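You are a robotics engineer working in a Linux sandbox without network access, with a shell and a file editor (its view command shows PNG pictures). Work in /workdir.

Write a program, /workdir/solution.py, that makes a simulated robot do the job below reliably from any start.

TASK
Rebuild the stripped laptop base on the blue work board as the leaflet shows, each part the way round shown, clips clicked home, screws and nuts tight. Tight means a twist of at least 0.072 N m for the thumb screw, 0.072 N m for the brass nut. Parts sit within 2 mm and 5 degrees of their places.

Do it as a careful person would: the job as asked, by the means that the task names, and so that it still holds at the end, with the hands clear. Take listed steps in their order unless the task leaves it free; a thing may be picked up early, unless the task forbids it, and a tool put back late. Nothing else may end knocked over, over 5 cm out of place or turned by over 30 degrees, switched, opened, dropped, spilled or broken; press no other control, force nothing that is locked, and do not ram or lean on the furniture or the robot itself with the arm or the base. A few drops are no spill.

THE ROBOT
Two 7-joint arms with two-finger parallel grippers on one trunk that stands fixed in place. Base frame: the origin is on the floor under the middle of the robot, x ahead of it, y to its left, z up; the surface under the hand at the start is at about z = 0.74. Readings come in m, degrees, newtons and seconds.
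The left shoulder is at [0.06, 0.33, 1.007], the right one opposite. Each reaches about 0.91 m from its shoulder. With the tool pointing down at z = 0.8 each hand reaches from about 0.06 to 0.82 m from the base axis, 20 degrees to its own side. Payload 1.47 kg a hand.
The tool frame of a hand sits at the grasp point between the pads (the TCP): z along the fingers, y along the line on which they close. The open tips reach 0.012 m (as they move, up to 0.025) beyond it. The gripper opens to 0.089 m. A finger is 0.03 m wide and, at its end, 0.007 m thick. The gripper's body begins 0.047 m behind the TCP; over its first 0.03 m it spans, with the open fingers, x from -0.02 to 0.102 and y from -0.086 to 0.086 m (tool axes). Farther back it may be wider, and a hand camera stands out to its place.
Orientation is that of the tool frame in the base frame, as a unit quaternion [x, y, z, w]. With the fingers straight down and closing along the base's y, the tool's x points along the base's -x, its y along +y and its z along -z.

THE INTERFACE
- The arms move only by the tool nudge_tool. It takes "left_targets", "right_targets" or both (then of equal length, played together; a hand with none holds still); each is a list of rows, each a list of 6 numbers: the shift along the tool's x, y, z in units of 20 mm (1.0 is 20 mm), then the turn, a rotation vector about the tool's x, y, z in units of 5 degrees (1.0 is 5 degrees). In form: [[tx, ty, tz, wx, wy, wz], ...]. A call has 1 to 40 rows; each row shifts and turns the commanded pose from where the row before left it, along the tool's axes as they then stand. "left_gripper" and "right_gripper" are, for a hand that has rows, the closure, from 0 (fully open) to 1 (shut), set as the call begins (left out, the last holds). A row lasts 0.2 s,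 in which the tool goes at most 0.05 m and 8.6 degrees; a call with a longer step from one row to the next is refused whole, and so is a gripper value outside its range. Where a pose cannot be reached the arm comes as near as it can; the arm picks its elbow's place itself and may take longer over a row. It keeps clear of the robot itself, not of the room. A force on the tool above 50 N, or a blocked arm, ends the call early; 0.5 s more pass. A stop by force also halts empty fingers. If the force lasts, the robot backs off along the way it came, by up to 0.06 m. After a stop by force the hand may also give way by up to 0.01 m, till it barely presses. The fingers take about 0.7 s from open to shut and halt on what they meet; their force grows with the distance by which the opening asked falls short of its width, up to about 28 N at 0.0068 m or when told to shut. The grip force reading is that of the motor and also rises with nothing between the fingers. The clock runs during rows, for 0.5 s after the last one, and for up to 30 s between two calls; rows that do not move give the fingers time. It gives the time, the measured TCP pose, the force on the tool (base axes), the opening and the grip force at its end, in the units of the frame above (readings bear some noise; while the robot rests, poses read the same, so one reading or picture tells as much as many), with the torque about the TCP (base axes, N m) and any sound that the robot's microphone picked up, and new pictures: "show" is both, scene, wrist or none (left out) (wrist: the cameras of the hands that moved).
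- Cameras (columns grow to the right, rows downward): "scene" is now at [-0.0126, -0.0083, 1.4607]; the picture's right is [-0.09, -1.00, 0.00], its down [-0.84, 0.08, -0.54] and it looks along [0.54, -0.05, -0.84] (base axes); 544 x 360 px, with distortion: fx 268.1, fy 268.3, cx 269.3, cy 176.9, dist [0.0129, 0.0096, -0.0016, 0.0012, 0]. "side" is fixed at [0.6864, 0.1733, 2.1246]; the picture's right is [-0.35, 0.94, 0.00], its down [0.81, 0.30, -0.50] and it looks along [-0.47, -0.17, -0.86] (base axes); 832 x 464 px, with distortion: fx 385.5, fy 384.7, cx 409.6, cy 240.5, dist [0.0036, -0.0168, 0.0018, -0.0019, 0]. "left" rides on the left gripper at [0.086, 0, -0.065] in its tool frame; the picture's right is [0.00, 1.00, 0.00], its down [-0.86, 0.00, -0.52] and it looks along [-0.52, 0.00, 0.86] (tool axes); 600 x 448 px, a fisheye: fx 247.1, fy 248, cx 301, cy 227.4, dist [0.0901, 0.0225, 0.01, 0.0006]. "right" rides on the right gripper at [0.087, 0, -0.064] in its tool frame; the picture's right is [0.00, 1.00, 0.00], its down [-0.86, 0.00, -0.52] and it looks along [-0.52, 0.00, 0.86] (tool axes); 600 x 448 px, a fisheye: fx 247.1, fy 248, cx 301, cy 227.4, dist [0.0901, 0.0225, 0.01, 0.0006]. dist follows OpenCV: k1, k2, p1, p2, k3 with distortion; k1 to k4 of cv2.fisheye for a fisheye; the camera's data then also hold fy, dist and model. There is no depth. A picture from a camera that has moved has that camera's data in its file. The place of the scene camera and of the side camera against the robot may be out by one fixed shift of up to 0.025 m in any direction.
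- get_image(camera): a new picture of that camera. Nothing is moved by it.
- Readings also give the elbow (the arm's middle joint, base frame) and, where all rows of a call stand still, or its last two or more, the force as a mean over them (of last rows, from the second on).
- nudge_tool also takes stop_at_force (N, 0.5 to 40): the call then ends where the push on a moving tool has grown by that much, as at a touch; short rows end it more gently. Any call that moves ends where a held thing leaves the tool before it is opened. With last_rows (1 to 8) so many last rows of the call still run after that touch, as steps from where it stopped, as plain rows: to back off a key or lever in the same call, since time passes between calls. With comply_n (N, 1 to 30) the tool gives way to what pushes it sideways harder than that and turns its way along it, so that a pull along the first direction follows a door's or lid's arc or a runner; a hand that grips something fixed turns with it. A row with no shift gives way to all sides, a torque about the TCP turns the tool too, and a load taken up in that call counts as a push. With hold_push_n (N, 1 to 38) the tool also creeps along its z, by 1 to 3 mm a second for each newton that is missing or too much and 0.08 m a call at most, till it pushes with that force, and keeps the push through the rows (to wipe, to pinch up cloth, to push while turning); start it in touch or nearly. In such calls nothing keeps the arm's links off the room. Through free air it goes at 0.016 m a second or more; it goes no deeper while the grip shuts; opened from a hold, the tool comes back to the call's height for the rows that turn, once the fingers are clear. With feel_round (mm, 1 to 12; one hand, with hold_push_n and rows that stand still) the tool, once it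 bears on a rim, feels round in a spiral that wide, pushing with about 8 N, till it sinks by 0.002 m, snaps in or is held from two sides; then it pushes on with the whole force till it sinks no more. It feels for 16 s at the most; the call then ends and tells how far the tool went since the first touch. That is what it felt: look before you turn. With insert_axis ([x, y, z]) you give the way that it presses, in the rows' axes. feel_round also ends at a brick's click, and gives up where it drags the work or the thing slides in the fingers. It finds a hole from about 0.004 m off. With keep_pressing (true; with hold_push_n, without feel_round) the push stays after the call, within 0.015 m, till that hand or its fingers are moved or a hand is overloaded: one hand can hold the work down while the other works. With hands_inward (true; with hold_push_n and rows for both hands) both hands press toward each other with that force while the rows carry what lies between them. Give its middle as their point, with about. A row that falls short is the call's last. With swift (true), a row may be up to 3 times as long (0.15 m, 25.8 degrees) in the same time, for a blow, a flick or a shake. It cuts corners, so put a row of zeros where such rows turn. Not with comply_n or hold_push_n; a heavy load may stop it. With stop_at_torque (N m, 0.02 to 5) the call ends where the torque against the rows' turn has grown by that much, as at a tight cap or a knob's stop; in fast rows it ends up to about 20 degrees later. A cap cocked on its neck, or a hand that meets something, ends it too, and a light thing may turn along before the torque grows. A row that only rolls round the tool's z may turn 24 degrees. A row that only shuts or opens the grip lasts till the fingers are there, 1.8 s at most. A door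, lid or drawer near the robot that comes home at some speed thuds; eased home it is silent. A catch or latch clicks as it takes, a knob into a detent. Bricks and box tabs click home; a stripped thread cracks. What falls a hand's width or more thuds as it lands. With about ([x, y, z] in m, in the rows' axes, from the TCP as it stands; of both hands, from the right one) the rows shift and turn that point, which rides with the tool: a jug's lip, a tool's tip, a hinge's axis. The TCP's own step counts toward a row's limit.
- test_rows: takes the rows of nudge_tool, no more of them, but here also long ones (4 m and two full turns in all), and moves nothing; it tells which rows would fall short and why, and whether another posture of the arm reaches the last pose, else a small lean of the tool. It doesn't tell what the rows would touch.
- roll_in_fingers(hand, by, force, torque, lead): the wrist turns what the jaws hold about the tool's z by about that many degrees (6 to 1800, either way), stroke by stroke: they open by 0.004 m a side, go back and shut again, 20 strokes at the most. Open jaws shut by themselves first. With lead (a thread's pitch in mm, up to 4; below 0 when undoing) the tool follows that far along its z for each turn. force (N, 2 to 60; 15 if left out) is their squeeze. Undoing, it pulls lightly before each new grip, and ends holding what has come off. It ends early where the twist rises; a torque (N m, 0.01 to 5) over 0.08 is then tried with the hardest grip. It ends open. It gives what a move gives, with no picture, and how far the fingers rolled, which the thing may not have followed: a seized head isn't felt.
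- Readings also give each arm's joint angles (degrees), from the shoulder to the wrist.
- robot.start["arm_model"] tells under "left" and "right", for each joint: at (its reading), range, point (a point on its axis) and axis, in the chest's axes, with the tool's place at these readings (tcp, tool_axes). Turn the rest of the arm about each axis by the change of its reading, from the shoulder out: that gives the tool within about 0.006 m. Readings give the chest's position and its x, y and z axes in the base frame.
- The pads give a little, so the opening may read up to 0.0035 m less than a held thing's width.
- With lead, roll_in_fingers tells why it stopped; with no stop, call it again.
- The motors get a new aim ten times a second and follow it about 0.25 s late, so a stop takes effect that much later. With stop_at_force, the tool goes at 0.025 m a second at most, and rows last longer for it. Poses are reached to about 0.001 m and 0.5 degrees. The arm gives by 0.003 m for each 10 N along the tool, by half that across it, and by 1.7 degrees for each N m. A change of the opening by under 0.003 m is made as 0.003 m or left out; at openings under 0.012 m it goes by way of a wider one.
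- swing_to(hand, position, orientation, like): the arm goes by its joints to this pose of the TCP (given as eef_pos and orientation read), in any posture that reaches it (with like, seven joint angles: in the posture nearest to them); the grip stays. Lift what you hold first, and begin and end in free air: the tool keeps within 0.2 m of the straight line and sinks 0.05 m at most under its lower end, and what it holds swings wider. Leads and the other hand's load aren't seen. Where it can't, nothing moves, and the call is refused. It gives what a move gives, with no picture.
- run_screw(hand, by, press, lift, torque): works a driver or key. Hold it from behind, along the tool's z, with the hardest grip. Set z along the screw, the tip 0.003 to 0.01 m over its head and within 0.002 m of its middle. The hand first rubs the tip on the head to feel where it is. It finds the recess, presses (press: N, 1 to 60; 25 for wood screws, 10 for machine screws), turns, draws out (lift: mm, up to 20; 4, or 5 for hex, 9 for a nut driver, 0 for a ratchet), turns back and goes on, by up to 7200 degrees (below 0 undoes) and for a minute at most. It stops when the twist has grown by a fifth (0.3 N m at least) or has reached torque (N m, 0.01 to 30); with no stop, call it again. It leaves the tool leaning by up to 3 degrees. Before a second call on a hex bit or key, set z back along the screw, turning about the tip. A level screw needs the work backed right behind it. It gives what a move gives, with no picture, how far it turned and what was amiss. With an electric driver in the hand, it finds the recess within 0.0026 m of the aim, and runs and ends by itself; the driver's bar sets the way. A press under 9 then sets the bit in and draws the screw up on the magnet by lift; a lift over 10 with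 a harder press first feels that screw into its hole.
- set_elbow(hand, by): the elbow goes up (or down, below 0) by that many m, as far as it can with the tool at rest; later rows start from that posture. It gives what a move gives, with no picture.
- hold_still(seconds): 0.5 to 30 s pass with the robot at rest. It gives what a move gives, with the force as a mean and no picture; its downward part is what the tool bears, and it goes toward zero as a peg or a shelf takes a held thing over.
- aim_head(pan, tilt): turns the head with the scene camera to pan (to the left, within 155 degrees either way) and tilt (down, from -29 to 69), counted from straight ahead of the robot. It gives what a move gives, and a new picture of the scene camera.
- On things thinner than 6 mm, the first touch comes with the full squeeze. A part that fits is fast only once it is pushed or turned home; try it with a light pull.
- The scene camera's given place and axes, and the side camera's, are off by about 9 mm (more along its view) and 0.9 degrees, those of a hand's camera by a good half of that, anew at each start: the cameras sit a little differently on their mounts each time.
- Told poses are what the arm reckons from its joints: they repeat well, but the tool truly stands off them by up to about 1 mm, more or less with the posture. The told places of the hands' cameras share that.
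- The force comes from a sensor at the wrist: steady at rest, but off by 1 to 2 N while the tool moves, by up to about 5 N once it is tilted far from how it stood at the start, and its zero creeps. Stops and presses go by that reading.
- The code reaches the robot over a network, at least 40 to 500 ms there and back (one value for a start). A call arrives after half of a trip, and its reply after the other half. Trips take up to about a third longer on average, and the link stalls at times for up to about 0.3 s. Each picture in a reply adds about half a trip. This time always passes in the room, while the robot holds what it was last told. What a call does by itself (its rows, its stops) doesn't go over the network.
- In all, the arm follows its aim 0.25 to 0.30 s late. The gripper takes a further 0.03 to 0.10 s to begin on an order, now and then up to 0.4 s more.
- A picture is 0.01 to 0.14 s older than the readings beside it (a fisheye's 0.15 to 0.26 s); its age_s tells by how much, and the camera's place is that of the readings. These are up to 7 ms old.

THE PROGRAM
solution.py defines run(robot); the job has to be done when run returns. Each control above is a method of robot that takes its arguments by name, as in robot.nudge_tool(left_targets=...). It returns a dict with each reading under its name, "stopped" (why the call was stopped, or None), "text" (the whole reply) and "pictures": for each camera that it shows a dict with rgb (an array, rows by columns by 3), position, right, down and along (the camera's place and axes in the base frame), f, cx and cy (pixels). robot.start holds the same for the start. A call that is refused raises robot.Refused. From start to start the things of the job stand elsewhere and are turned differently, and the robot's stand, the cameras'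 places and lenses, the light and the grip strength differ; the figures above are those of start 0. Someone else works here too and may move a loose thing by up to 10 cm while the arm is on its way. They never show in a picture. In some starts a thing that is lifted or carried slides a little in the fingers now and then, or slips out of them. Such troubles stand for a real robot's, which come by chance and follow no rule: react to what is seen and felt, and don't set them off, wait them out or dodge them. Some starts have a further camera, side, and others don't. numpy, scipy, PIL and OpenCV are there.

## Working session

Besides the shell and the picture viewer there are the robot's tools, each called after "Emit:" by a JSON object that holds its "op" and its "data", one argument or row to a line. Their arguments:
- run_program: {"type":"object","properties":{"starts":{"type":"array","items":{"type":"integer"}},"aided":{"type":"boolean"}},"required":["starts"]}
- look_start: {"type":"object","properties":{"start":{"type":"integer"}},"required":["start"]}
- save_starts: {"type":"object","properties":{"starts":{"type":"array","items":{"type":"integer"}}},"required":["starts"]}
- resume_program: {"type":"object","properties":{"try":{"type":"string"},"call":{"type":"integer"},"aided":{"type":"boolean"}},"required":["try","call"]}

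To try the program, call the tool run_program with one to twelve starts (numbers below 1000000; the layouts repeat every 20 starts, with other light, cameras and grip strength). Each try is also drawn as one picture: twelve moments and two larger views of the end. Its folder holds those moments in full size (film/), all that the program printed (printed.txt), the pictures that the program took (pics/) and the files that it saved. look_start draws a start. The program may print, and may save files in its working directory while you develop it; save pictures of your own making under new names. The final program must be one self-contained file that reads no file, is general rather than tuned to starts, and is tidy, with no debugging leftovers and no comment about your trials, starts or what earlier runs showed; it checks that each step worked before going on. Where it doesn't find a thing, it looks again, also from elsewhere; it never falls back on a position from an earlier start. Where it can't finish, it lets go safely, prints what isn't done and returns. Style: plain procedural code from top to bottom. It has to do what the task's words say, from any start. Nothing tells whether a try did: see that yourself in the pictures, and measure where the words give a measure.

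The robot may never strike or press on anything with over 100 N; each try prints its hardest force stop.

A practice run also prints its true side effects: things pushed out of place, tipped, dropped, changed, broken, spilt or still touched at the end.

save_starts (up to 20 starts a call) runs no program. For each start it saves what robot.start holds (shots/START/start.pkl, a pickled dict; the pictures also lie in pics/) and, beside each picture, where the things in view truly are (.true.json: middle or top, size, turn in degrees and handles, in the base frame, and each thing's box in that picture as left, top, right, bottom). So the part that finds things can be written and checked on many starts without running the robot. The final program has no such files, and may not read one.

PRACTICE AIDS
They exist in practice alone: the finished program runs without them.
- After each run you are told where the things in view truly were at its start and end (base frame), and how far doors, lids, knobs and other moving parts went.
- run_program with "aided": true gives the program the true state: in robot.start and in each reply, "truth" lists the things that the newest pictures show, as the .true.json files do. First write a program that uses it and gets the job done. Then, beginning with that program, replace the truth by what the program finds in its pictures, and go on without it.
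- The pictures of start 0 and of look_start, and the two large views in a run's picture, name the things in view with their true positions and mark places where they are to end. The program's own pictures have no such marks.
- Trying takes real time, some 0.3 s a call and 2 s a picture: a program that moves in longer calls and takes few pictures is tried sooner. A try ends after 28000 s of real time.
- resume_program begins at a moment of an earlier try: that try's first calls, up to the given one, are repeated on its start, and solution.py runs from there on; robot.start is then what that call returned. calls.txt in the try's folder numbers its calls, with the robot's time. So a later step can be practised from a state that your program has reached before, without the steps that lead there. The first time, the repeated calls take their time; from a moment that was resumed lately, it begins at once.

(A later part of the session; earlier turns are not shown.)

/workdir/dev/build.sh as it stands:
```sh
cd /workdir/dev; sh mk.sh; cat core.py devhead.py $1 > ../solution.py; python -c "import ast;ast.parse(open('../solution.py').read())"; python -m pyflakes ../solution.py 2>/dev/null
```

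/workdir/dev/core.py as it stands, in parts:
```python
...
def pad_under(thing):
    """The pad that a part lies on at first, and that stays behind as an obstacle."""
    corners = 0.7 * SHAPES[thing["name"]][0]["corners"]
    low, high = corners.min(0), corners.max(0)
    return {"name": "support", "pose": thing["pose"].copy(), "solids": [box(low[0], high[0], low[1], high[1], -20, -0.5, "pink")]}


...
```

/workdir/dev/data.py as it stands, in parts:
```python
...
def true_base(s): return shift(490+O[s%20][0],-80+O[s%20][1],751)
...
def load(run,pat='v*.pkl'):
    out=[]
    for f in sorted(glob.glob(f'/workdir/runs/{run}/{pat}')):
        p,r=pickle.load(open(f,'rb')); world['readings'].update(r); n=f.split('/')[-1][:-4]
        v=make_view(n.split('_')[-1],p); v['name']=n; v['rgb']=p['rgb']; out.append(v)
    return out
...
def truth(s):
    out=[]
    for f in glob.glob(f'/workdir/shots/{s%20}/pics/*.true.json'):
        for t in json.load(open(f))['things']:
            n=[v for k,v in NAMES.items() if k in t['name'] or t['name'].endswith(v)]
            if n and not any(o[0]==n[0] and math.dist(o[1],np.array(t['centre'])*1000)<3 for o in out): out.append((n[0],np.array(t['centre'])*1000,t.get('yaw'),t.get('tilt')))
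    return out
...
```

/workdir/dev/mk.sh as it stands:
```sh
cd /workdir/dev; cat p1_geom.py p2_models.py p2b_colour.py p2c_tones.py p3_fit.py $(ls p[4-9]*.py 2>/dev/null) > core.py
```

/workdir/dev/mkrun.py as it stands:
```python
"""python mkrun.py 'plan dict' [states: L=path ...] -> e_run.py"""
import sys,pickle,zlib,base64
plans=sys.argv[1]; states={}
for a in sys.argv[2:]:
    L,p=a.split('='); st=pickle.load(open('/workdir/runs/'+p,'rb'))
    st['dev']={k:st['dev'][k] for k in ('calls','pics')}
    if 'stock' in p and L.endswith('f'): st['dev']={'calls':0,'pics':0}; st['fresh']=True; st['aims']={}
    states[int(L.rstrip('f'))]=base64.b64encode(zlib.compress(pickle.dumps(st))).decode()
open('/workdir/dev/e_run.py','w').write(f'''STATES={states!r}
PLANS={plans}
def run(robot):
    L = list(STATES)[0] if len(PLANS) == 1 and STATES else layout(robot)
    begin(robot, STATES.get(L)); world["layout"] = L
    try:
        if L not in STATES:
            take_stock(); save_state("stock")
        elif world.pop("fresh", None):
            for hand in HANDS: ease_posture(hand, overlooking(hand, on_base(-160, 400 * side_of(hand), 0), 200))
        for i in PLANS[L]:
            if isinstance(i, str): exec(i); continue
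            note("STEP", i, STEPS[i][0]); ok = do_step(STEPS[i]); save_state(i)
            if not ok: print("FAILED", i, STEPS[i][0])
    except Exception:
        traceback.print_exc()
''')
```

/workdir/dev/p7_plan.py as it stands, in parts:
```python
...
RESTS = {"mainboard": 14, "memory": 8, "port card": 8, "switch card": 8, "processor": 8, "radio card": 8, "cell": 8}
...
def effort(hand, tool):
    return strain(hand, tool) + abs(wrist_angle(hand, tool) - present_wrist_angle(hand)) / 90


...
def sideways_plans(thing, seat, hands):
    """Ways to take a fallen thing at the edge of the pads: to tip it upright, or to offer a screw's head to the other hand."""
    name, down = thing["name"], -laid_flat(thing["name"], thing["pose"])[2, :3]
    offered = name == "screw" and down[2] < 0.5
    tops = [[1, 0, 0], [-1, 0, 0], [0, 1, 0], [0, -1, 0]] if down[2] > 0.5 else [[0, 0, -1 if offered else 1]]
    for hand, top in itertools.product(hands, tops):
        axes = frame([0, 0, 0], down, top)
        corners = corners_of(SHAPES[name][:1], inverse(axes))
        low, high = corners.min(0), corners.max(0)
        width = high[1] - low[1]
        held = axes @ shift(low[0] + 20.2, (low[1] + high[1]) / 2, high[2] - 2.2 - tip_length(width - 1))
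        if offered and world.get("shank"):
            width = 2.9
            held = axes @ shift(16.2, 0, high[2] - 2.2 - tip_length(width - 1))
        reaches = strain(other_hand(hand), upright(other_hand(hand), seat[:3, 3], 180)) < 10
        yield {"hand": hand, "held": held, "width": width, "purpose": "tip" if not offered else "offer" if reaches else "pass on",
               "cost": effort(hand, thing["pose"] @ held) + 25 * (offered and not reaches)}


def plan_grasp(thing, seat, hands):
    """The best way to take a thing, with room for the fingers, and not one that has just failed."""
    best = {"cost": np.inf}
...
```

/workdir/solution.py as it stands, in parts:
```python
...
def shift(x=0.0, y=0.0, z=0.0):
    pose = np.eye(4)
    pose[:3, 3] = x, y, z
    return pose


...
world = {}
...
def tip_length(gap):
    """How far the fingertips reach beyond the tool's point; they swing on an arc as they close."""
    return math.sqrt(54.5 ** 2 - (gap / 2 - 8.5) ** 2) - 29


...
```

```bash
cd /workdir/dev; cat > t.py <<'E'
from data import *
for L in range(20):
    b=true_base(L)[:3,3]
    print(L,[((t[1]-b).round().astype(int).tolist(),t[2],t[3]) for t in truth(L) if t[0]=='screw'], 'nuts',[((t[1]-b).round().astype(int).tolist(),t[3]) for t in truth(L) if t[0]=='nut'])
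for L in (0,1,3,6,10,13,16,19):
    st=pickle.load(open(f'/workdir/runs/009_start{L}/state_stock.pkl','rb'))
    b=true_base(L)[:3,3]
    print(L,[(t['name'],(t['pose'][:3,3]-b).round().astype(int).tolist(),round(t['rating'],1)) for t in st['things'] if t['name'] in('screw','nut','foam')])
E
python t.py
```

```text
0 [([-3, 437, 3], 87.0, 90), ([-209, 353, -5], -34.0, 90)] nuts [([-5, -386, 2], 0), ([-176, -212, 2], 0)]
1 [([-195, 281, 3], 142.0, 90), ([34, 403, 3], 148.0, 90)] nuts [([-119, -454, -6], 0), ([-170, -195, 2], 0)]
2 [([-15, 405, 3], -13.0, 90), ([-58, 388, 3], 153.0, 90)] nuts [([-122, -429, 2], 0), ([-177, -174, 2], 0)]
3 [([-130, 422, 3], -95.0, 90), ([-153, 352, 3], -30.0, 90)] nuts [([-198, -322, 2], 0), ([-50, -437, 2], 0)]
4 [([-32, 409, 3], -18.0, 90), ([-102, 289, 3], -57.0, 90)] nuts [([-6, -429, 2], 0), ([-190, -140, 2], 0)]
5 [([-145, 364, 3], 36.0, 90), ([16, 336, 3], -40.0, 90)] nuts [([-150, -391, 2], 0), ([-39, -435, 2], 0)]
6 [([-128, 429, 3], -54.0, 90), ([-86, 384, 3], -19.0, 90)] nuts [([-211, -164, -6], 0), ([-126, -326, 2], 0)]
7 [([-14, 420, 3], -63.0, 90), ([-150, 425, 3], 152.0, 90)] nuts [([-66, -398, 2], 0), ([-189, -192, 2], 0)]
8 [([-115, 370, 3], 15.0, 90), ([-114, 172, 3], -86.0, 90)] nuts [([-213, -223, -6], 0), ([-175, -191, 2], 0)]
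9 [([-154, 354, 3], -84.0, 90), ([-169, 277, 3], 100.0, 90)] nuts [([-136, -414, 2], 0), ([-212, -396, -5], 90)]
10 [([70, 420, 3], -76.0, 90), ([-141, 407, 3], -97.0, 90)] nuts [([-121, -407, 2], 0), ([-80, -315, 2], 0)]
11 [([-183, 265, 3], -155.0, 90), ([9, 434, 3], 42.0, 90)] nuts [([-126, -436, 2], 0), ([-213, -435, -6], 0)]
12 [([-186, 365, 3], -84.0, 90), ([-182, 213, 3], 19.0, 90)] nuts [([-219, -42, -6], 180), ([-80, -377, 2], 0)]
13 [([-193, 36, 3], -87.0, 90), ([-42, 276, 3], -108.0, 90)] nuts [([-71, -319, 2], 0), ([-207, -337, -6], 0)]
14 [([-198, 63, 3], -90.0, 90), ([-8, 437, 3], -12.0, 90)] nuts [([-211, -387, -6], 0), ([-124, -315, 2], 0)]
15 [([23, 434, 3], -128.0, 90), ([-140, 419, 3], 136.0, 90)] nuts [([-177, -318, 2], 0), ([-108, -439, 2], 0)]
16 [([-109, 435, 3], -9.0, 90), ([-118, 177, 3], -9.0, 90)] nuts [([-165, -348, 2], 0), ([-50, -323, 2], 0)]
17 [([-146, 399, 3], -81.0, 90), ([-3, 385, 3], -28.0, 90)] nuts [([-215, -245, -6], 0), ([-91, -452, -6], 0)]
18 [([-114, 405, 3], -39.0, 90), ([1, 291, 3], 8.0, 90)] nuts [([-115, -366, 2], 0), ([-195, -360, 2], 0)]
19 [([-197, 65, 3], 53.0, 90), ([-26, 288, 3], -87.0, 90)] nuts [([-214, -229, -6], 0), ([-167, -203, 2], 0)]
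0 [('foam', [-139, 294, -4], 5.6), ('nut', [-176, -212, -3], 5.7), ('nut', [-5, -386, -3], 5.4), ('screw', [-3, 440, 2], 3.7), ('screw', [-166, -409, 4], 3.1)]
1 [('foam', [-138, 295, -4], 5.6), ('nut', [-119, -455, -11], 6.1), ('nut', [-170, -196, -4], 5.9), ('screw', [32, 405, 4], 4.8), ('screw', [-197, 284, 1], 3.6)]
3 [('foam', [-138, 296, -4], 5.5), ('nut', [-50, -438, -3], 4.5), ('nut', [-198, -322, -2], 4.4), ('screw', [-149, 352, 2], 4.6), ('screw', [-131, 420, 1], 4.1)]
6 [('foam', [-138, 295, -3], 5.8), ('nut', [-211, -163, -11], 5.9), ('nut', [-126, -326, -2], 5.7), ('screw', [-84, 386, 2], 5.1), ('screw', [-125, 428, 4], 4.6)]
10 [('foam', [-138, 295, -5], 5.4), ('nut', [-121, -407, -3], 5.7), ('nut', [-80, -315, -3], 5.6), ('screw', [75, 425, 3], 4.0), ('screw', [-136, 410, -1], 3.8)]
13 [('foam', [-137, 295, -4], 5.2), ('nut', [-71, -318, -2], 5.8), ('nut', [-207, -336, -11], 5.3), ('screw', [-42, 274, 2], 5.0), ('screw', [-194, 35, 3], 4.1)]
16 [('foam', [-138, 295, -3], 5.1), ('nut', [-49, -323, -3], 5.8), ('nut', [-164, -349, -3], 5.7), ('screw', [-119, 181, 6], 3.4), ('screw', [-114, 441, 1], 3.1)]
19 [('foam', [-137, 296, -4], 5.6), ('nut', [-214, -229, -10], 5.8), ('nut', [-167, -203, -2], 5.7), ('screw', [-28, 289, 3], 4.9), ('screw', [-195, 64, 3], 3.6)]
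```

```bash
cd /workdir/dev; python - <<'E'
s=open('p7_plan.py').read()
s=s.replace('''               "cost": effort(hand, thing["pose"] @ held) + 25 * (offered and not reaches)}
''','''               "cost": effort(hand, thing["pose"] @ held) + 25 * (offered and not reaches)}
        for along in (-10, 0, 10):
            held = axes @ shift((low[0] + high[0]) / 2 + along, (low[1] + high[1]) / 2, high[2] - 2.2 - tip_length(high[1] - low[1] - 1))
            yield {"hand": hand, "held": held, "width": high[1] - low[1], "purpose": "pass on", "cost": effort(hand, thing["pose"] @ held) + 25}
''')
open('p7_plan.py','w').write(s)
s=open('mkrun.py').read()
s=s.replace('''        elif world.pop("fresh", None):
''','''        elif world.pop("fresh", None):
            if not any(t["name"] == "support" for t in world["things"]): world["things"] += [pad_under(t) for t in world["things"] if t["name"] in RESTS]
''')
open('mkrun.py','w').write(s)
E
python mkrun.py '{0:[0,1,2,3,4,5,6,18],1:[0,1,2,3,4,5,6,18],3:[7,8,9],6:["world[\"shank\"]=1",7,8,9],10:[7,10,11,12,13],13:[7,10,11,12,13],16:[7,14,15,16,17],19:[7,8,9],2:[1,2,0],4:[6,7,11],9:[7,12,13,6]}' 0f=009_start0/state_stock.pkl 1f=009_start1/state_stock.pkl 3f=009_start3/state_stock.pkl 6f=009_start6/state_stock.pkl 10f=009_start10/state_stock.pkl 13f=009_start13/state_stock.pkl 16f=009_start16/state_stock.pkl 19f=009_start19/state_stock.pkl && sh build.sh e_run.py; ls -la ../solution.py
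```

```text
-rw-r--r-- 1 agent agent 125037 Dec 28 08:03 ../solution.py
```

Emit:
{"op": "run_program", "data": {
  "starts": [0,1,3,6,10,13,16,19,2,4,9],
  "aided": true
}}

```text
start 0: the program ran to its end; ended at 361 s after 229 calls; force stops 0; side effects: none; picture: runs/011_start0/film.png
truly, at the start (base frame, m): laptop speaker middle [0.382, 0.252, 0.754], turned -95.0 degrees; laptop speaker middle [0.452, 0.357, 0.754], turned -94.0 degrees; red port card middle [0.425, 0.125, 0.76], turned -90.0 degrees; orange switch card middle [0.418, 0.265, 0.76], turned -90.0 degrees; laptop mainboard middle [0.558, -0.37, 0.77], turned -90.0 degrees; socket processor middle [0.335, -0.152, 0.757], turned -90.0 degrees; laptop heat sink middle [0.41, -0.315, 0.761], turned -90.0 degrees; laptop fan middle [0.351, -0.508, 0.753], turned 88.0 degrees; power jack middle [0.312, 0.243, 0.754], turned -163.0 degrees; small drive middle [0.51, 0.135, 0.752], turned -90.0 degrees; thumb screw middle [0.487, 0.357, 0.754], turned 87.0 degrees; thumb screw middle [0.281, 0.273, 0.746], turned -34.0 degrees; brass nut middle [0.485, -0.466, 0.753], turned -30.0 degrees; brass nut middle [0.314, -0.292, 0.753], turned -47.0 degrees; laptop memory middle [0.335, 0.038, 0.758], turned -90.0 degrees; laptop memory middle [0.335, -0.064, 0.758], turned -90.0 degrees
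truly, at the end (base frame, m): laptop speaker middle [0.401, 0.019, 0.757], turned -90.0 degrees; laptop speaker middle [0.4, -0.181, 0.757], turned -90.0 degrees; red port card middle [0.465, 0.053, 0.76], turned -90.0 degrees; orange switch card middle [0.526, 0.004, 0.76], turned -90.0 degrees; laptop mainboard middle [0.558, -0.37, 0.77], turned -90.0 degrees; socket processor middle [0.335, -0.152, 0.757], turned -90.0 degrees; laptop heat sink middle [0.41, -0.315, 0.761], turned -90.0 degrees; laptop fan middle [0.553, -0.184, 0.756], turned -91.0 degrees; power jack middle [0.526, 0.058, 0.757], turned -90.0 degrees; small drive middle [0.468, 0.0, 0.757], turned -90.0 degrees; thumb screw middle [0.281, 0.273, 0.746], turned -34.0 degrees; brass nut middle [0.485, -0.466, 0.753], turned -30.0 degrees; brass nut middle [0.314, -0.292, 0.753], turned -47.0 degrees; laptop memory middle [0.335, 0.038, 0.758], turned -90.0 degrees; laptop memory middle [0.335, -0.064, 0.758], turned -90.0 degrees; radio card middle [0.335, -0.218, 0.757], turned -90.0 degrees

start 1: the program ran to its end; ended at 435 s after 243 calls; force stops 1, the hardest at 50 N; side effects: none; picture: runs/011_start1/film.png
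truly, at the start (base frame, m): laptop speaker middle [0.269, 0.43, 0.754], turned -172.0 degrees; laptop speaker middle [0.386, 0.306, 0.754], turned -166.0 degrees; red port card middle [0.375, 0.225, 0.76], turned -90.0 degrees; orange switch card middle [0.368, 0.365, 0.76], turned -90.0 degrees; laptop mainboard middle [0.508, -0.27, 0.77], turned -90.0 degrees; socket processor middle [0.285, -0.052, 0.757], turned -90.0 degrees; laptop heat sink middle [0.36, -0.215, 0.761], turned -90.0 degrees; laptop fan middle [0.385, -0.335, 0.753], turned -90.0 degrees; power jack middle [0.248, 0.181, 0.754], turned -6.0 degrees; small drive middle [0.46, 0.235, 0.752], turned -90.0 degrees; thumb screw middle [0.245, 0.301, 0.754], turned 142.0 degrees; thumb screw middle [0.474, 0.423, 0.754], turned 148.0 degrees; brass nut middle [0.321, -0.434, 0.745], turned 152.0 degrees; brass nut middle [0.27, -0.175, 0.753], turned 100.0 degrees; laptop memory middle [0.285, 0.138, 0.758], turned -90.0 degrees; laptop memory middle [0.285, 0.036, 0.758], turned -90.0 degrees
truly, at the end (base frame, m): laptop speaker middle [0.344, -0.082, 0.78], turned 90.0 degrees; laptop speaker middle [0.349, 0.119, 0.754], turned -89.0 degrees; red port card middle [0.415, 0.154, 0.752], turned -90.0 degrees; orange switch card middle [0.474, 0.105, 0.752], turned -89.0 degrees; laptop mainboard middle [0.508, -0.27, 0.77], turned -90.0 degrees; socket processor middle [0.285, -0.052, 0.757], turned -90.0 degrees; laptop heat sink middle [0.36, -0.217, 0.761], turned -90.0 degrees; laptop fan middle [0.34, -0.253, 0.786], turned -107.0 degrees; power jack middle [0.475, 0.158, 0.754], turned -90.0 degrees; small drive middle [0.416, 0.101, 0.752], turned -89.0 degrees; thumb screw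 middle [0.246, 0.302, 0.754], turned 53.0 degrees; brass nut middle [0.321, -0.434, 0.745], turned 152.0 degrees; laptop memory middle [0.285, 0.138, 0.758], turned -90.0 degrees; laptop memory middle [0.284, 0.032, 0.758], turned -89.0 degrees; radio card middle [0.283, -0.116, 0.757], turned -90.0 degrees; clock cell middle [0.292, 0.22, 0.758], turned -90.0 degrees

start 3: the program ran to its end; ended at 288 s after 129 calls; force stops 0; side effects: none; picture: runs/011_start3/film.png
truly, at the start (base frame, m): laptop speaker middle [0.629, 0.496, 0.754], turned 82.0 degrees; laptop speaker middle [0.564, 0.511, 0.754], turned -122.0 degrees; red port card middle [0.525, 0.325, 0.76], turned -90.0 degrees; orange switch card middle [0.518, 0.465, 0.76], turned -90.0 degrees; laptop mainboard middle [0.658, -0.17, 0.77], turned -90.0 degrees; socket processor middle [0.435, 0.048, 0.757], turned -90.0 degrees; laptop heat sink middle [0.44, -0.098, 0.753], turned -83.0 degrees; laptop fan middle [0.452, -0.328, 0.752], turned -173.0 degrees; power jack middle [0.455, 0.354, 0.754], turned -26.0 degrees; small drive middle [0.61, 0.335, 0.752], turned -90.0 degrees; thumb screw middle [0.46, 0.542, 0.754], turned -95.0 degrees; thumb screw middle [0.437, 0.472, 0.754], turned -30.0 degrees; brass nut middle [0.392, -0.202, 0.753], turned -45.0 degrees; brass nut middle [0.54, -0.317, 0.753], turned 150.0 degrees; laptop memory middle [0.435, 0.238, 0.758], turned -90.0 degrees; laptop memory middle [0.435, 0.136, 0.758], turned -90.0 degrees
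truly, at the end (base frame, m): laptop speaker middle [0.629, 0.496, 0.754], turned 82.0 degrees; laptop speaker middle [0.564, 0.511, 0.754], turned -122.0 degrees; red port card middle [0.525, 0.325, 0.76], turned -90.0 degrees; orange switch card middle [0.518, 0.465, 0.76], turned -90.0 degrees; laptop mainboard middle [0.572, 0.062, 0.766], turned -90.0 degrees; socket processor middle [0.435, 0.048, 0.757], turned -90.0 degrees; laptop heat sink middle [0.44, -0.098, 0.753], turned -83.0 degrees; laptop fan middle [0.453, -0.329, 0.751], turned -174.0 degrees; power jack middle [0.455, 0.354, 0.754], turned -26.0 degrees; small drive middle [0.61, 0.335, 0.752], turned -90.0 degrees; thumb screw middle [0.618, 0.054, 0.763], turned 16.0 degrees; brass nut middle [0.392, -0.202, 0.753], turned -45.0 degrees; brass nut middle [0.54, -0.317, 0.753], turned 150.0 degrees; laptop memory middle [0.435, 0.238, 0.758], turned -90.0 degrees; laptop memory middle [0.435, 0.136, 0.758], turned -90.0 degrees; radio card middle [0.435, -0.018, 0.757], turned -90.0 degrees
FAILED 8 screw

start 6: the program ran to its end; ended at 139 s after 79 calls; force stops 1, the hardest at 62 N; side effects: none; picture: runs/011_start6/film.png
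truly, at the start (base frame, m): laptop speaker middle [0.511, 0.496, 0.754], turned 77.0 degrees; laptop speaker middle [0.455, 0.442, 0.754], turned -80.0 degrees; red port card middle [0.425, 0.325, 0.76], turned -90.0 degrees; orange switch card middle [0.418, 0.465, 0.76], turned -90.0 degrees; laptop mainboard middle [0.558, -0.17, 0.77], turned -90.0 degrees; socket processor middle [0.335, 0.048, 0.757], turned -90.0 degrees; laptop heat sink middle [0.41, -0.115, 0.761], turned -90.0 degrees; laptop fan middle [0.313, -0.295, 0.753], turned 163.0 degrees; power jack middle [0.293, 0.339, 0.754], turned 12.0 degrees; small drive middle [0.51, 0.335, 0.752], turned -90.0 degrees; thumb screw middle [0.362, 0.549, 0.754], turned -54.0 degrees; thumb screw middle [0.404, 0.504, 0.754], turned -19.0 degrees; brass nut middle [0.279, -0.044, 0.745], turned -85.0 degrees; brass nut middle [0.364, -0.206, 0.753], turned 135.0 degrees; laptop memory middle [0.335, 0.238, 0.758], turned -90.0 degrees; laptop memory middle [0.335, 0.136, 0.758], turned -90.0 degrees
truly, at the end (base frame, m): laptop speaker middle [0.511, 0.496, 0.754], turned 77.0 degrees; laptop speaker middle [0.455, 0.442, 0.754], turned -80.0 degrees; red port card middle [0.425, 0.325, 0.76], turned -90.0 degrees; orange switch card middle [0.418, 0.465, 0.76], turned -90.0 degrees; laptop mainboard middle [0.472, 0.062, 0.766], turned -90.0 degrees; socket processor middle [0.335, 0.048, 0.757], turned -90.0 degrees; laptop heat sink middle [0.41, -0.115, 0.761], turned -90.0 degrees; laptop fan middle [0.313, -0.295, 0.753], turned 163.0 degrees; power jack middle [0.293, 0.339, 0.754], turned 12.0 degrees; small drive middle [0.51, 0.335, 0.752], turned -90.0 degrees; thumb screw middle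 [0.305, 0.521, 0.754], turned 178.0 degrees; thumb screw middle [0.323, -0.167, 0.755], turned -166.0 degrees; brass nut middle [0.279, -0.044, 0.745], turned -85.0 degrees; brass nut middle [0.364, -0.206, 0.753], turned 135.0 degrees; laptop memory middle [0.335, 0.238, 0.758], turned -90.0 degrees; laptop memory middle [0.335, 0.136, 0.758], turned -90.0 degrees
Traceback (most recent call last):
  File "solution.py", line 1661, in run
    note("STEP", i, STEPS[i][0]); ok = do_step(STEPS[i]); save_state(i)
                                       ~~~~~~~^^^^^^^^^^
  File "solution.py", line 1587, in do_step
    thing = look_for(name, middle_of(name, thing["pose"]))
  File "solution.py", line 1283, in look_for
    take_turn(hand)
    ~~~~~~~~~^^^^^^
  File "solution.py", line 1169, in take_turn
    ease_posture(hand, upright(hand, tool_pose(hand)[:3, 3], float(np.clip(present_wrist_angle(hand), 20, 340))))
    ~~~~~~~~~~~~^^^^^^^^^^^^^^^^^^^^^^^^^^^^^^^^^^^^^^^^^^^^^^^^^^^^^^^^^^^^^^^^^^^^^^^^^^^^^^^^^^^^^^^^^^^^^^^^^
  File "solution.py", line 643, in ease_posture
    ask("swing_to", hand=hand, position=(pose[:3, 3] / 1000).tolist(), orientation=Rotation.from_matrix(pose[:3, :3]).as_quat().tolist(), like=like)
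    ~~~^^^^^^^^^^^^^^^^^^^^^^^^^^^^^^^^^^^^^^^^^^^^^^^^^^^^^^^^^^^^^^^^^^^^^^^^^^^^^^^^^^^^^^^^^^^^^^^^^^^^^^^^^^^^^^^^^^^^^^^^^^^^^^^^^^^^^^^^^^^^^
  File "solution.py", line 1611, in ask
    reply = _ask(control, **arguments)
  File "solution.py", line 520, in ask
    reply = getattr(world["robot"], control)(**arguments)
Refused: it found no way there; nothing moved

start 10: the program ran to its end; ended at 408 s after 169 calls; force stops 0; side effects: none; picture: runs/011_start10/film.png
truly, at the start (base frame, m): laptop speaker middle [0.405, 0.319, 0.754], turned 123.0 degrees; laptop speaker middle [0.538, 0.294, 0.754], turned 17.0 degrees; red port card middle [0.525, 0.225, 0.76], turned -90.0 degrees; orange switch card middle [0.518, 0.365, 0.76], turned -90.0 degrees; laptop mainboard middle [0.658, -0.27, 0.77], turned -90.0 degrees; socket processor middle [0.435, -0.052, 0.757], turned -90.0 degrees; laptop heat sink middle [0.51, -0.215, 0.761], turned -90.0 degrees; laptop fan middle [0.386, -0.238, 0.752], turned -131.0 degrees; power jack middle [0.392, 0.193, 0.754], turned -29.0 degrees; small drive middle [0.61, 0.235, 0.752], turned -90.0 degrees; thumb screw middle [0.66, 0.44, 0.754], turned -76.0 degrees; thumb screw middle [0.449, 0.427, 0.754], turned -97.0 degrees; brass nut middle [0.469, -0.387, 0.753], turned 39.0 degrees; brass nut middle [0.51, -0.295, 0.753], turned 171.0 degrees; laptop memory middle [0.435, 0.138, 0.758], turned -90.0 degrees; laptop memory middle [0.435, 0.036, 0.758], turned -90.0 degrees
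truly, at the end (base frame, m): laptop speaker middle [0.405, 0.319, 0.754], turned 123.0 degrees; laptop speaker middle [0.538, 0.294, 0.754], turned 17.0 degrees; red port card middle [0.525, 0.225, 0.76], turned -90.0 degrees; orange switch card middle [0.518, 0.365, 0.76], turned -90.0 degrees; laptop mainboard middle [0.572, -0.037, 0.766], turned -90.0 degrees; socket processor middle [0.585, -0.073, 0.766], turned -88.0 degrees; laptop heat sink middle [0.624, -0.081, 0.769], turned -89.0 degrees; laptop fan middle [0.385, -0.238, 0.752], turned -131.0 degrees; power jack middle [0.392, 0.193, 0.754], turned -29.0 degrees; small drive middle [0.61, 0.235, 0.752], turned -90.0 degrees; thumb screw middle [0.661, 0.438, 0.754], turned -71.0 degrees; thumb screw middle [0.449, 0.425, 0.754], turned -90.0 degrees; brass nut middle [0.611, -0.118, 0.765], turned 99.0 degrees; brass nut middle [0.582, -0.043, 0.774], turned -176.0 degrees; laptop memory middle [0.435, 0.138, 0.758], turned -90.0 degrees; laptop memory middle [0.435, 0.036, 0.758], turned -90.0 degrees

start 13: the program ran to its end; ended at 494 s after 237 calls; force stops 0; side effects: none; picture: runs/011_start13/film.png
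truly, at the start (base frame, m): laptop speaker middle [0.387, 0.357, 0.754], turned 0.0 degrees; laptop speaker middle [0.311, 0.276, 0.754], turned -53.0 degrees; red port card middle [0.375, 0.125, 0.76], turned -90.0 degrees; orange switch card middle [0.368, 0.265, 0.76], turned -90.0 degrees; laptop mainboard middle [0.508, -0.37, 0.77], turned -90.0 degrees; socket processor middle [0.285, -0.152, 0.757], turned -90.0 degrees; laptop heat sink middle [0.36, -0.315, 0.761], turned -90.0 degrees; laptop fan middle [0.342, -0.525, 0.752], turned 162.0 degrees; power jack middle [0.48, 0.249, 0.754], turned -150.0 degrees; small drive middle [0.46, 0.135, 0.752], turned -90.0 degrees; thumb screw middle [0.247, -0.044, 0.754], turned -87.0 degrees; thumb screw middle [0.398, 0.196, 0.754], turned -108.0 degrees; brass nut middle [0.369, -0.399, 0.753], turned 177.0 degrees; brass nut middle [0.233, -0.417, 0.745], turned -124.0 degrees; laptop memory middle [0.285, 0.038, 0.758], turned -90.0 degrees; laptop memory middle [0.285, -0.064, 0.758], turned -90.0 degrees
truly, at the end (base frame, m): laptop speaker middle [0.387, 0.357, 0.754], turned 0.0 degrees; laptop speaker middle [0.311, 0.276, 0.754], turned -53.0 degrees; red port card middle [0.375, 0.125, 0.76], turned -90.0 degrees; orange switch card middle [0.368, 0.265, 0.76], turned -90.0 degrees; laptop mainboard middle [0.422, -0.138, 0.766], turned -90.0 degrees; socket processor middle [0.432, -0.172, 0.764], turned -90.0 degrees; laptop heat sink middle [0.474, -0.181, 0.764], turned -89.0 degrees; laptop fan middle [0.342, -0.526, 0.752], turned 162.0 degrees; power jack middle [0.48, 0.249, 0.754], turned -150.0 degrees; small drive middle [0.46, 0.135, 0.752], turned -90.0 degrees; thumb screw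 middle [0.248, -0.045, 0.754], turned -60.0 degrees; thumb screw middle [0.399, 0.194, 0.754], turned -71.0 degrees; brass nut middle [0.432, -0.144, 0.774], turned 170.0 degrees; brass nut middle [0.233, -0.417, 0.745], turned -124.0 degrees; laptop memory middle [0.285, 0.038, 0.758], turned -90.0 degrees; laptop memory middle [0.285, -0.064, 0.758], turned -90.0 degrees
FAILED 13 nut

start 16: the program ran to its end; ended at 275 s after 176 calls; force stops 0; side effects: none; picture: runs/011_start16/film.png
truly, at the start (base frame, m): laptop speaker middle [0.561, 0.351, 0.754], turned -59.0 degrees; laptop speaker middle [0.392, 0.036, 0.754], turned -78.0 degrees; red port card middle [0.525, 0.125, 0.76], turned -90.0 degrees; orange switch card middle [0.518, 0.265, 0.76], turned -90.0 degrees; laptop mainboard middle [0.658, -0.37, 0.77], turned -90.0 degrees; socket processor middle [0.435, -0.152, 0.757], turned -90.0 degrees; laptop heat sink middle [0.51, -0.315, 0.761], turned -90.0 degrees; laptop fan middle [0.385, -0.323, 0.752], turned -54.0 degrees; power jack middle [0.426, 0.183, 0.754], turned 32.0 degrees; small drive middle [0.61, 0.135, 0.752], turned -90.0 degrees; thumb screw middle [0.481, 0.355, 0.754], turned -9.0 degrees; thumb screw middle [0.472, 0.097, 0.754], turned -9.0 degrees; brass nut middle [0.425, -0.428, 0.753], turned -68.0 degrees; brass nut middle [0.54, -0.403, 0.753], turned 64.0 degrees; laptop memory middle [0.435, 0.038, 0.758], turned -90.0 degrees; laptop memory middle [0.435, -0.064, 0.758], turned -90.0 degrees
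truly, at the end (base frame, m): laptop speaker middle [0.561, 0.351, 0.754], turned -59.0 degrees; laptop speaker middle [0.392, 0.036, 0.754], turned -78.0 degrees; red port card middle [0.525, 0.125, 0.76], turned -90.0 degrees; orange switch card middle [0.518, 0.265, 0.76], turned -90.0 degrees; laptop mainboard middle [0.573, -0.137, 0.766], turned -90.0 degrees; socket processor middle [0.435, -0.152, 0.757], turned -90.0 degrees; laptop heat sink middle [0.51, -0.314, 0.761], turned -90.0 degrees; laptop fan middle [0.384, -0.323, 0.752], turned -54.0 degrees; power jack middle [0.426, 0.183, 0.754], turned 32.0 degrees; small drive middle [0.61, 0.135, 0.752], turned -90.0 degrees; thumb screw middle [0.482, 0.356, 0.754], turned 35.0 degrees; thumb screw middle [0.472, 0.095, 0.754], turned -94.0 degrees; brass nut middle [0.425, -0.428, 0.753], turned -68.0 degrees; brass nut middle [0.54, -0.403, 0.753], turned 64.0 degrees; laptop memory middle [0.545, -0.099, 0.764], turned -90.0 degrees; laptop memory middle [0.597, -0.099, 0.764], turned -90.0 degrees

start 19: the program ran to its end; ended at 420 s after 157 calls; force stops 0; side effects: none; picture: runs/011_start19/film.png
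truly, at the start (base frame, m): laptop speaker middle [0.385, 0.238, 0.754], turned 100.0 degrees; laptop speaker middle [0.339, 0.368, 0.754], turned -97.0 degrees; red port card middle [0.425, 0.175, 0.76], turned -90.0 degrees; orange switch card middle [0.418, 0.315, 0.76], turned -90.0 degrees; laptop mainboard middle [0.558, -0.32, 0.77], turned -90.0 degrees; socket processor middle [0.335, -0.102, 0.757], turned -90.0 degrees; laptop heat sink middle [0.41, -0.265, 0.761], turned -90.0 degrees; laptop fan middle [0.32, -0.464, 0.753], turned 48.0 degrees; power jack middle [0.304, 0.333, 0.754], turned 104.0 degrees; small drive middle [0.51, 0.185, 0.752], turned -90.0 degrees; thumb screw middle [0.293, 0.035, 0.754], turned 53.0 degrees; thumb screw middle [0.464, 0.258, 0.754], turned -87.0 degrees; brass nut middle [0.276, -0.259, 0.745], turned 33.0 degrees; brass nut middle [0.323, -0.233, 0.753], turned -75.0 degrees; laptop memory middle [0.335, 0.088, 0.758], turned -90.0 degrees; laptop memory middle [0.335, -0.014, 0.758], turned -90.0 degrees
truly, at the end (base frame, m): laptop speaker middle [0.385, 0.238, 0.754], turned 100.0 degrees; laptop speaker middle [0.339, 0.368, 0.754], turned -97.0 degrees; red port card middle [0.425, 0.175, 0.76], turned -90.0 degrees; orange switch card middle [0.418, 0.315, 0.76], turned -90.0 degrees; laptop mainboard middle [0.472, -0.087, 0.766], turned -90.0 degrees; socket processor middle [0.335, -0.102, 0.757], turned -90.0 degrees; laptop heat sink middle [0.41, -0.265, 0.761], turned -90.0 degrees; laptop fan middle [0.32, -0.463, 0.753], turned 48.0 degrees; power jack middle [0.304, 0.333, 0.754], turned 104.0 degrees; small drive middle [0.51, 0.185, 0.752], turned -90.0 degrees; thumb screw middle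 [0.426, -0.007, 0.762], turned 76.0 degrees; thumb screw middle [0.515, -0.094, 0.765], turned 30.0 degrees; brass nut middle [0.276, -0.259, 0.745], turned 33.0 degrees; brass nut middle [0.323, -0.233, 0.753], turned -75.0 degrees; laptop memory middle [0.332, 0.088, 0.758], turned -85.0 degrees; laptop memory middle [0.335, -0.014, 0.758], turned -90.0 degrees

start 2: the program ran to its end; ended at 345 s after 226 calls; force stops 0; side effects: none; picture: runs/011_start2/film.png
truly, at the start (base frame, m): laptop speaker middle [0.632, 0.429, 0.748], turned -1.0 degrees; laptop speaker middle [0.412, 0.364, 0.754], turned 158.0 degrees; red port card middle [0.525, 0.175, 0.76], turned -90.0 degrees; orange switch card middle [0.518, 0.315, 0.76], turned -90.0 degrees; laptop mainboard middle [0.658, -0.32, 0.77], turned -90.0 degrees; socket processor middle [0.435, -0.102, 0.757], turned -90.0 degrees; laptop heat sink middle [0.51, -0.265, 0.761], turned -90.0 degrees; laptop fan middle [0.42, -0.397, 0.753], turned -52.0 degrees; power jack middle [0.423, 0.209, 0.754], turned -61.0 degrees; small drive middle [0.61, 0.185, 0.752], turned -90.0 degrees; thumb screw middle [0.575, 0.375, 0.754], turned -13.0 degrees; thumb screw middle [0.532, 0.358, 0.754], turned 153.0 degrees; brass nut middle [0.468, -0.459, 0.753], turned 0.0 degrees; brass nut middle [0.413, -0.204, 0.753], turned -87.0 degrees; laptop memory middle [0.435, 0.088, 0.758], turned -90.0 degrees; laptop memory middle [0.435, -0.014, 0.758], turned -90.0 degrees
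truly, at the end (base frame, m): laptop speaker middle [0.633, 0.425, 0.748], turned 0.0 degrees; laptop speaker middle [0.501, 0.07, 0.757], turned 90.0 degrees; red port card middle [0.525, 0.175, 0.76], turned -90.0 degrees; orange switch card middle [0.518, 0.315, 0.76], turned -90.0 degrees; laptop mainboard middle [0.658, -0.32, 0.77], turned -90.0 degrees; socket processor middle [0.435, -0.102, 0.757], turned -90.0 degrees; laptop heat sink middle [0.51, -0.265, 0.761], turned -90.0 degrees; laptop fan middle [0.653, -0.133, 0.756], turned -91.0 degrees; power jack middle [0.423, 0.209, 0.754], turned -61.0 degrees; small drive middle [0.61, 0.185, 0.752], turned -90.0 degrees; thumb screw middle [0.576, 0.376, 0.754], turned 77.0 degrees; thumb screw middle [0.533, 0.359, 0.754], turned 63.0 degrees; brass nut middle [0.468, -0.459, 0.753], turned 0.0 degrees; brass nut middle [0.413, -0.204, 0.753], turned -87.0 degrees; laptop memory middle [0.435, 0.088, 0.758], turned -90.0 degrees; laptop memory middle [0.435, -0.014, 0.758], turned -90.0 degrees
FAILED 2 speaker

start 4: the program ran to its end; ended at 149 s after 73 calls; force stops 0; side effects: none; picture: runs/011_start4/film.png
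truly, at the start (base frame, m): laptop speaker middle [0.254, 0.327, 0.754], turned 42.0 degrees; laptop speaker middle [0.266, 0.414, 0.754], turned -129.0 degrees; red port card middle [0.375, 0.275, 0.76], turned -90.0 degrees; orange switch card middle [0.368, 0.415, 0.76], turned -90.0 degrees; laptop mainboard middle [0.508, -0.22, 0.77], turned -90.0 degrees; socket processor middle [0.285, -0.002, 0.757], turned -90.0 degrees; laptop heat sink middle [0.334, -0.176, 0.761], turned -82.0 degrees; laptop fan middle [0.306, -0.351, 0.753], turned 27.0 degrees; power jack middle [0.223, 0.189, 0.748], turned -170.0 degrees; small drive middle [0.46, 0.285, 0.752], turned -90.0 degrees; thumb screw middle [0.408, 0.479, 0.754], turned -18.0 degrees; thumb screw middle [0.338, 0.359, 0.754], turned -57.0 degrees; brass nut middle [0.434, -0.359, 0.753], turned 80.0 degrees; brass nut middle [0.25, -0.07, 0.753], turned 111.0 degrees; laptop memory middle [0.285, 0.188, 0.758], turned -90.0 degrees; laptop memory middle [0.285, 0.086, 0.758], turned -90.0 degrees
truly, at the end (base frame, m): laptop speaker middle [0.254, 0.327, 0.754], turned 42.0 degrees; laptop speaker middle [0.266, 0.414, 0.754], turned -129.0 degrees; red port card middle [0.375, 0.275, 0.76], turned -90.0 degrees; orange switch card middle [0.368, 0.415, 0.76], turned -90.0 degrees; laptop mainboard middle [0.508, -0.22, 0.77], turned -90.0 degrees; socket processor middle [0.285, -0.002, 0.757], turned -90.0 degrees; laptop heat sink middle [0.334, -0.176, 0.761], turned -82.0 degrees; laptop fan middle [0.306, -0.351, 0.753], turned 27.0 degrees; power jack middle [0.373, -0.282, 0.754], turned -62.0 degrees; small drive middle [0.46, 0.285, 0.752], turned -90.0 degrees; thumb screw middle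 [0.409, 0.48, 0.754], turned 42.0 degrees; thumb screw middle [0.34, 0.359, 0.754], turned -18.0 degrees; brass nut middle [0.434, -0.359, 0.753], turned 80.0 degrees; brass nut middle [0.25, -0.07, 0.753], turned 111.0 degrees; laptop memory middle [0.285, 0.188, 0.758], turned -90.0 degrees; laptop memory middle [0.285, 0.086, 0.758], turned -90.0 degrees
Traceback (most recent call last):
  File "solution.py", line 1661, in run
    note("STEP", i, STEPS[i][0]); ok = do_step(STEPS[i]); save_state(i)
                                       ~~~~~~~^^^^^^^^^^
  File "solution.py", line 1584, in do_step
    plan = thing and approach(thing, seat_of(step))
                     ~~~~~~~~^^^^^^^^^^^^^^^^^^^^^^
  File "solution.py", line 1327, in approach
    take_turn(hand)
    ~~~~~~~~~^^^^^^
  File "solution.py", line 1169, in take_turn
    ease_posture(hand, upright(hand, tool_pose(hand)[:3, 3], float(np.clip(present_wrist_angle(hand), 20, 340))))
    ~~~~~~~~~~~~^^^^^^^^^^^^^^^^^^^^^^^^^^^^^^^^^^^^^^^^^^^^^^^^^^^^^^^^^^^^^^^^^^^^^^^^^^^^^^^^^^^^^^^^^^^^^^^^^
  File "solution.py", line 643, in ease_posture
    ask("swing_to", hand=hand, position=(pose[:3, 3] / 1000).tolist(), orientation=Rotation.from_matrix(pose[:3, :3]).as_quat().tolist(), like=like)
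    ~~~^^^^^^^^^^^^^^^^^^^^^^^^^^^^^^^^^^^^^^^^^^^^^^^^^^^^^^^^^^^^^^^^^^^^^^^^^^^^^^^^^^^^^^^^^^^^^^^^^^^^^^^^^^^^^^^^^^^^^^^^^^^^^^^^^^^^^^^^^^^^^
  File "solution.py", line 1611, in ask
    reply = _ask(control, **arguments)
  File "solution.py", line 520, in ask
    reply = getattr(world["robot"], control)(**arguments)
Refused: it found no way there; nothing moved

start 9: the program ran to its end; ended at 657 s after 290 calls; force stops 0; side effects: none; picture: runs/011_start9/film.png
truly, at the start (base frame, m): laptop speaker middle [0.485, 0.415, 0.753], turned -15.0 degrees; laptop speaker middle [0.393, 0.208, 0.754], turned -172.0 degrees; red port card middle [0.475, 0.175, 0.76], turned -90.0 degrees; orange switch card middle [0.468, 0.315, 0.76], turned -90.0 degrees; laptop mainboard middle [0.608, -0.32, 0.77], turned -90.0 degrees; socket processor middle [0.385, -0.102, 0.757], turned -90.0 degrees; laptop heat sink middle [0.46, -0.265, 0.761], turned -90.0 degrees; laptop fan middle [0.471, -0.375, 0.753], turned -144.0 degrees; power jack middle [0.317, 0.339, 0.747], turned -60.0 degrees; small drive middle [0.56, 0.185, 0.752], turned -90.0 degrees; thumb screw middle [0.386, 0.324, 0.754], turned -84.0 degrees; thumb screw middle [0.371, 0.247, 0.754], turned 100.0 degrees; brass nut middle [0.404, -0.444, 0.753], turned -178.0 degrees; brass nut middle [0.328, -0.426, 0.746], turned -66.0 degrees; laptop memory middle [0.385, 0.088, 0.758], turned -90.0 degrees; laptop memory middle [0.385, -0.014, 0.758], turned -90.0 degrees
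truly, at the end (base frame, m): laptop speaker middle [0.485, 0.415, 0.753], turned -15.0 degrees; laptop speaker middle [0.393, 0.209, 0.754], turned -172.0 degrees; red port card middle [0.475, 0.175, 0.76], turned -90.0 degrees; orange switch card middle [0.468, 0.315, 0.76], turned -90.0 degrees; laptop mainboard middle [0.523, -0.087, 0.766], turned -90.0 degrees; socket processor middle [0.385, -0.102, 0.757], turned -90.0 degrees; laptop heat sink middle [0.46, -0.264, 0.761], turned -90.0 degrees; laptop fan middle [0.471, -0.375, 0.753], turned -144.0 degrees; power jack middle [0.576, 0.109, 0.758], turned -90.0 degrees; small drive middle [0.56, 0.185, 0.752], turned -90.0 degrees; thumb screw middle [0.387, 0.323, 0.754], turned -57.0 degrees; thumb screw middle [0.372, 0.249, 0.754], turned 59.0 degrees; brass nut middle [0.533, -0.093, 0.774], turned -4.0 degrees; brass nut middle [0.355, -0.311, 0.754], turned 70.0 degrees; laptop memory middle [0.385, 0.088, 0.758], turned -90.0 degrees; laptop memory middle [0.385, -0.014, 0.758], turned -90.0 degrees
FAILED 13 nut
```

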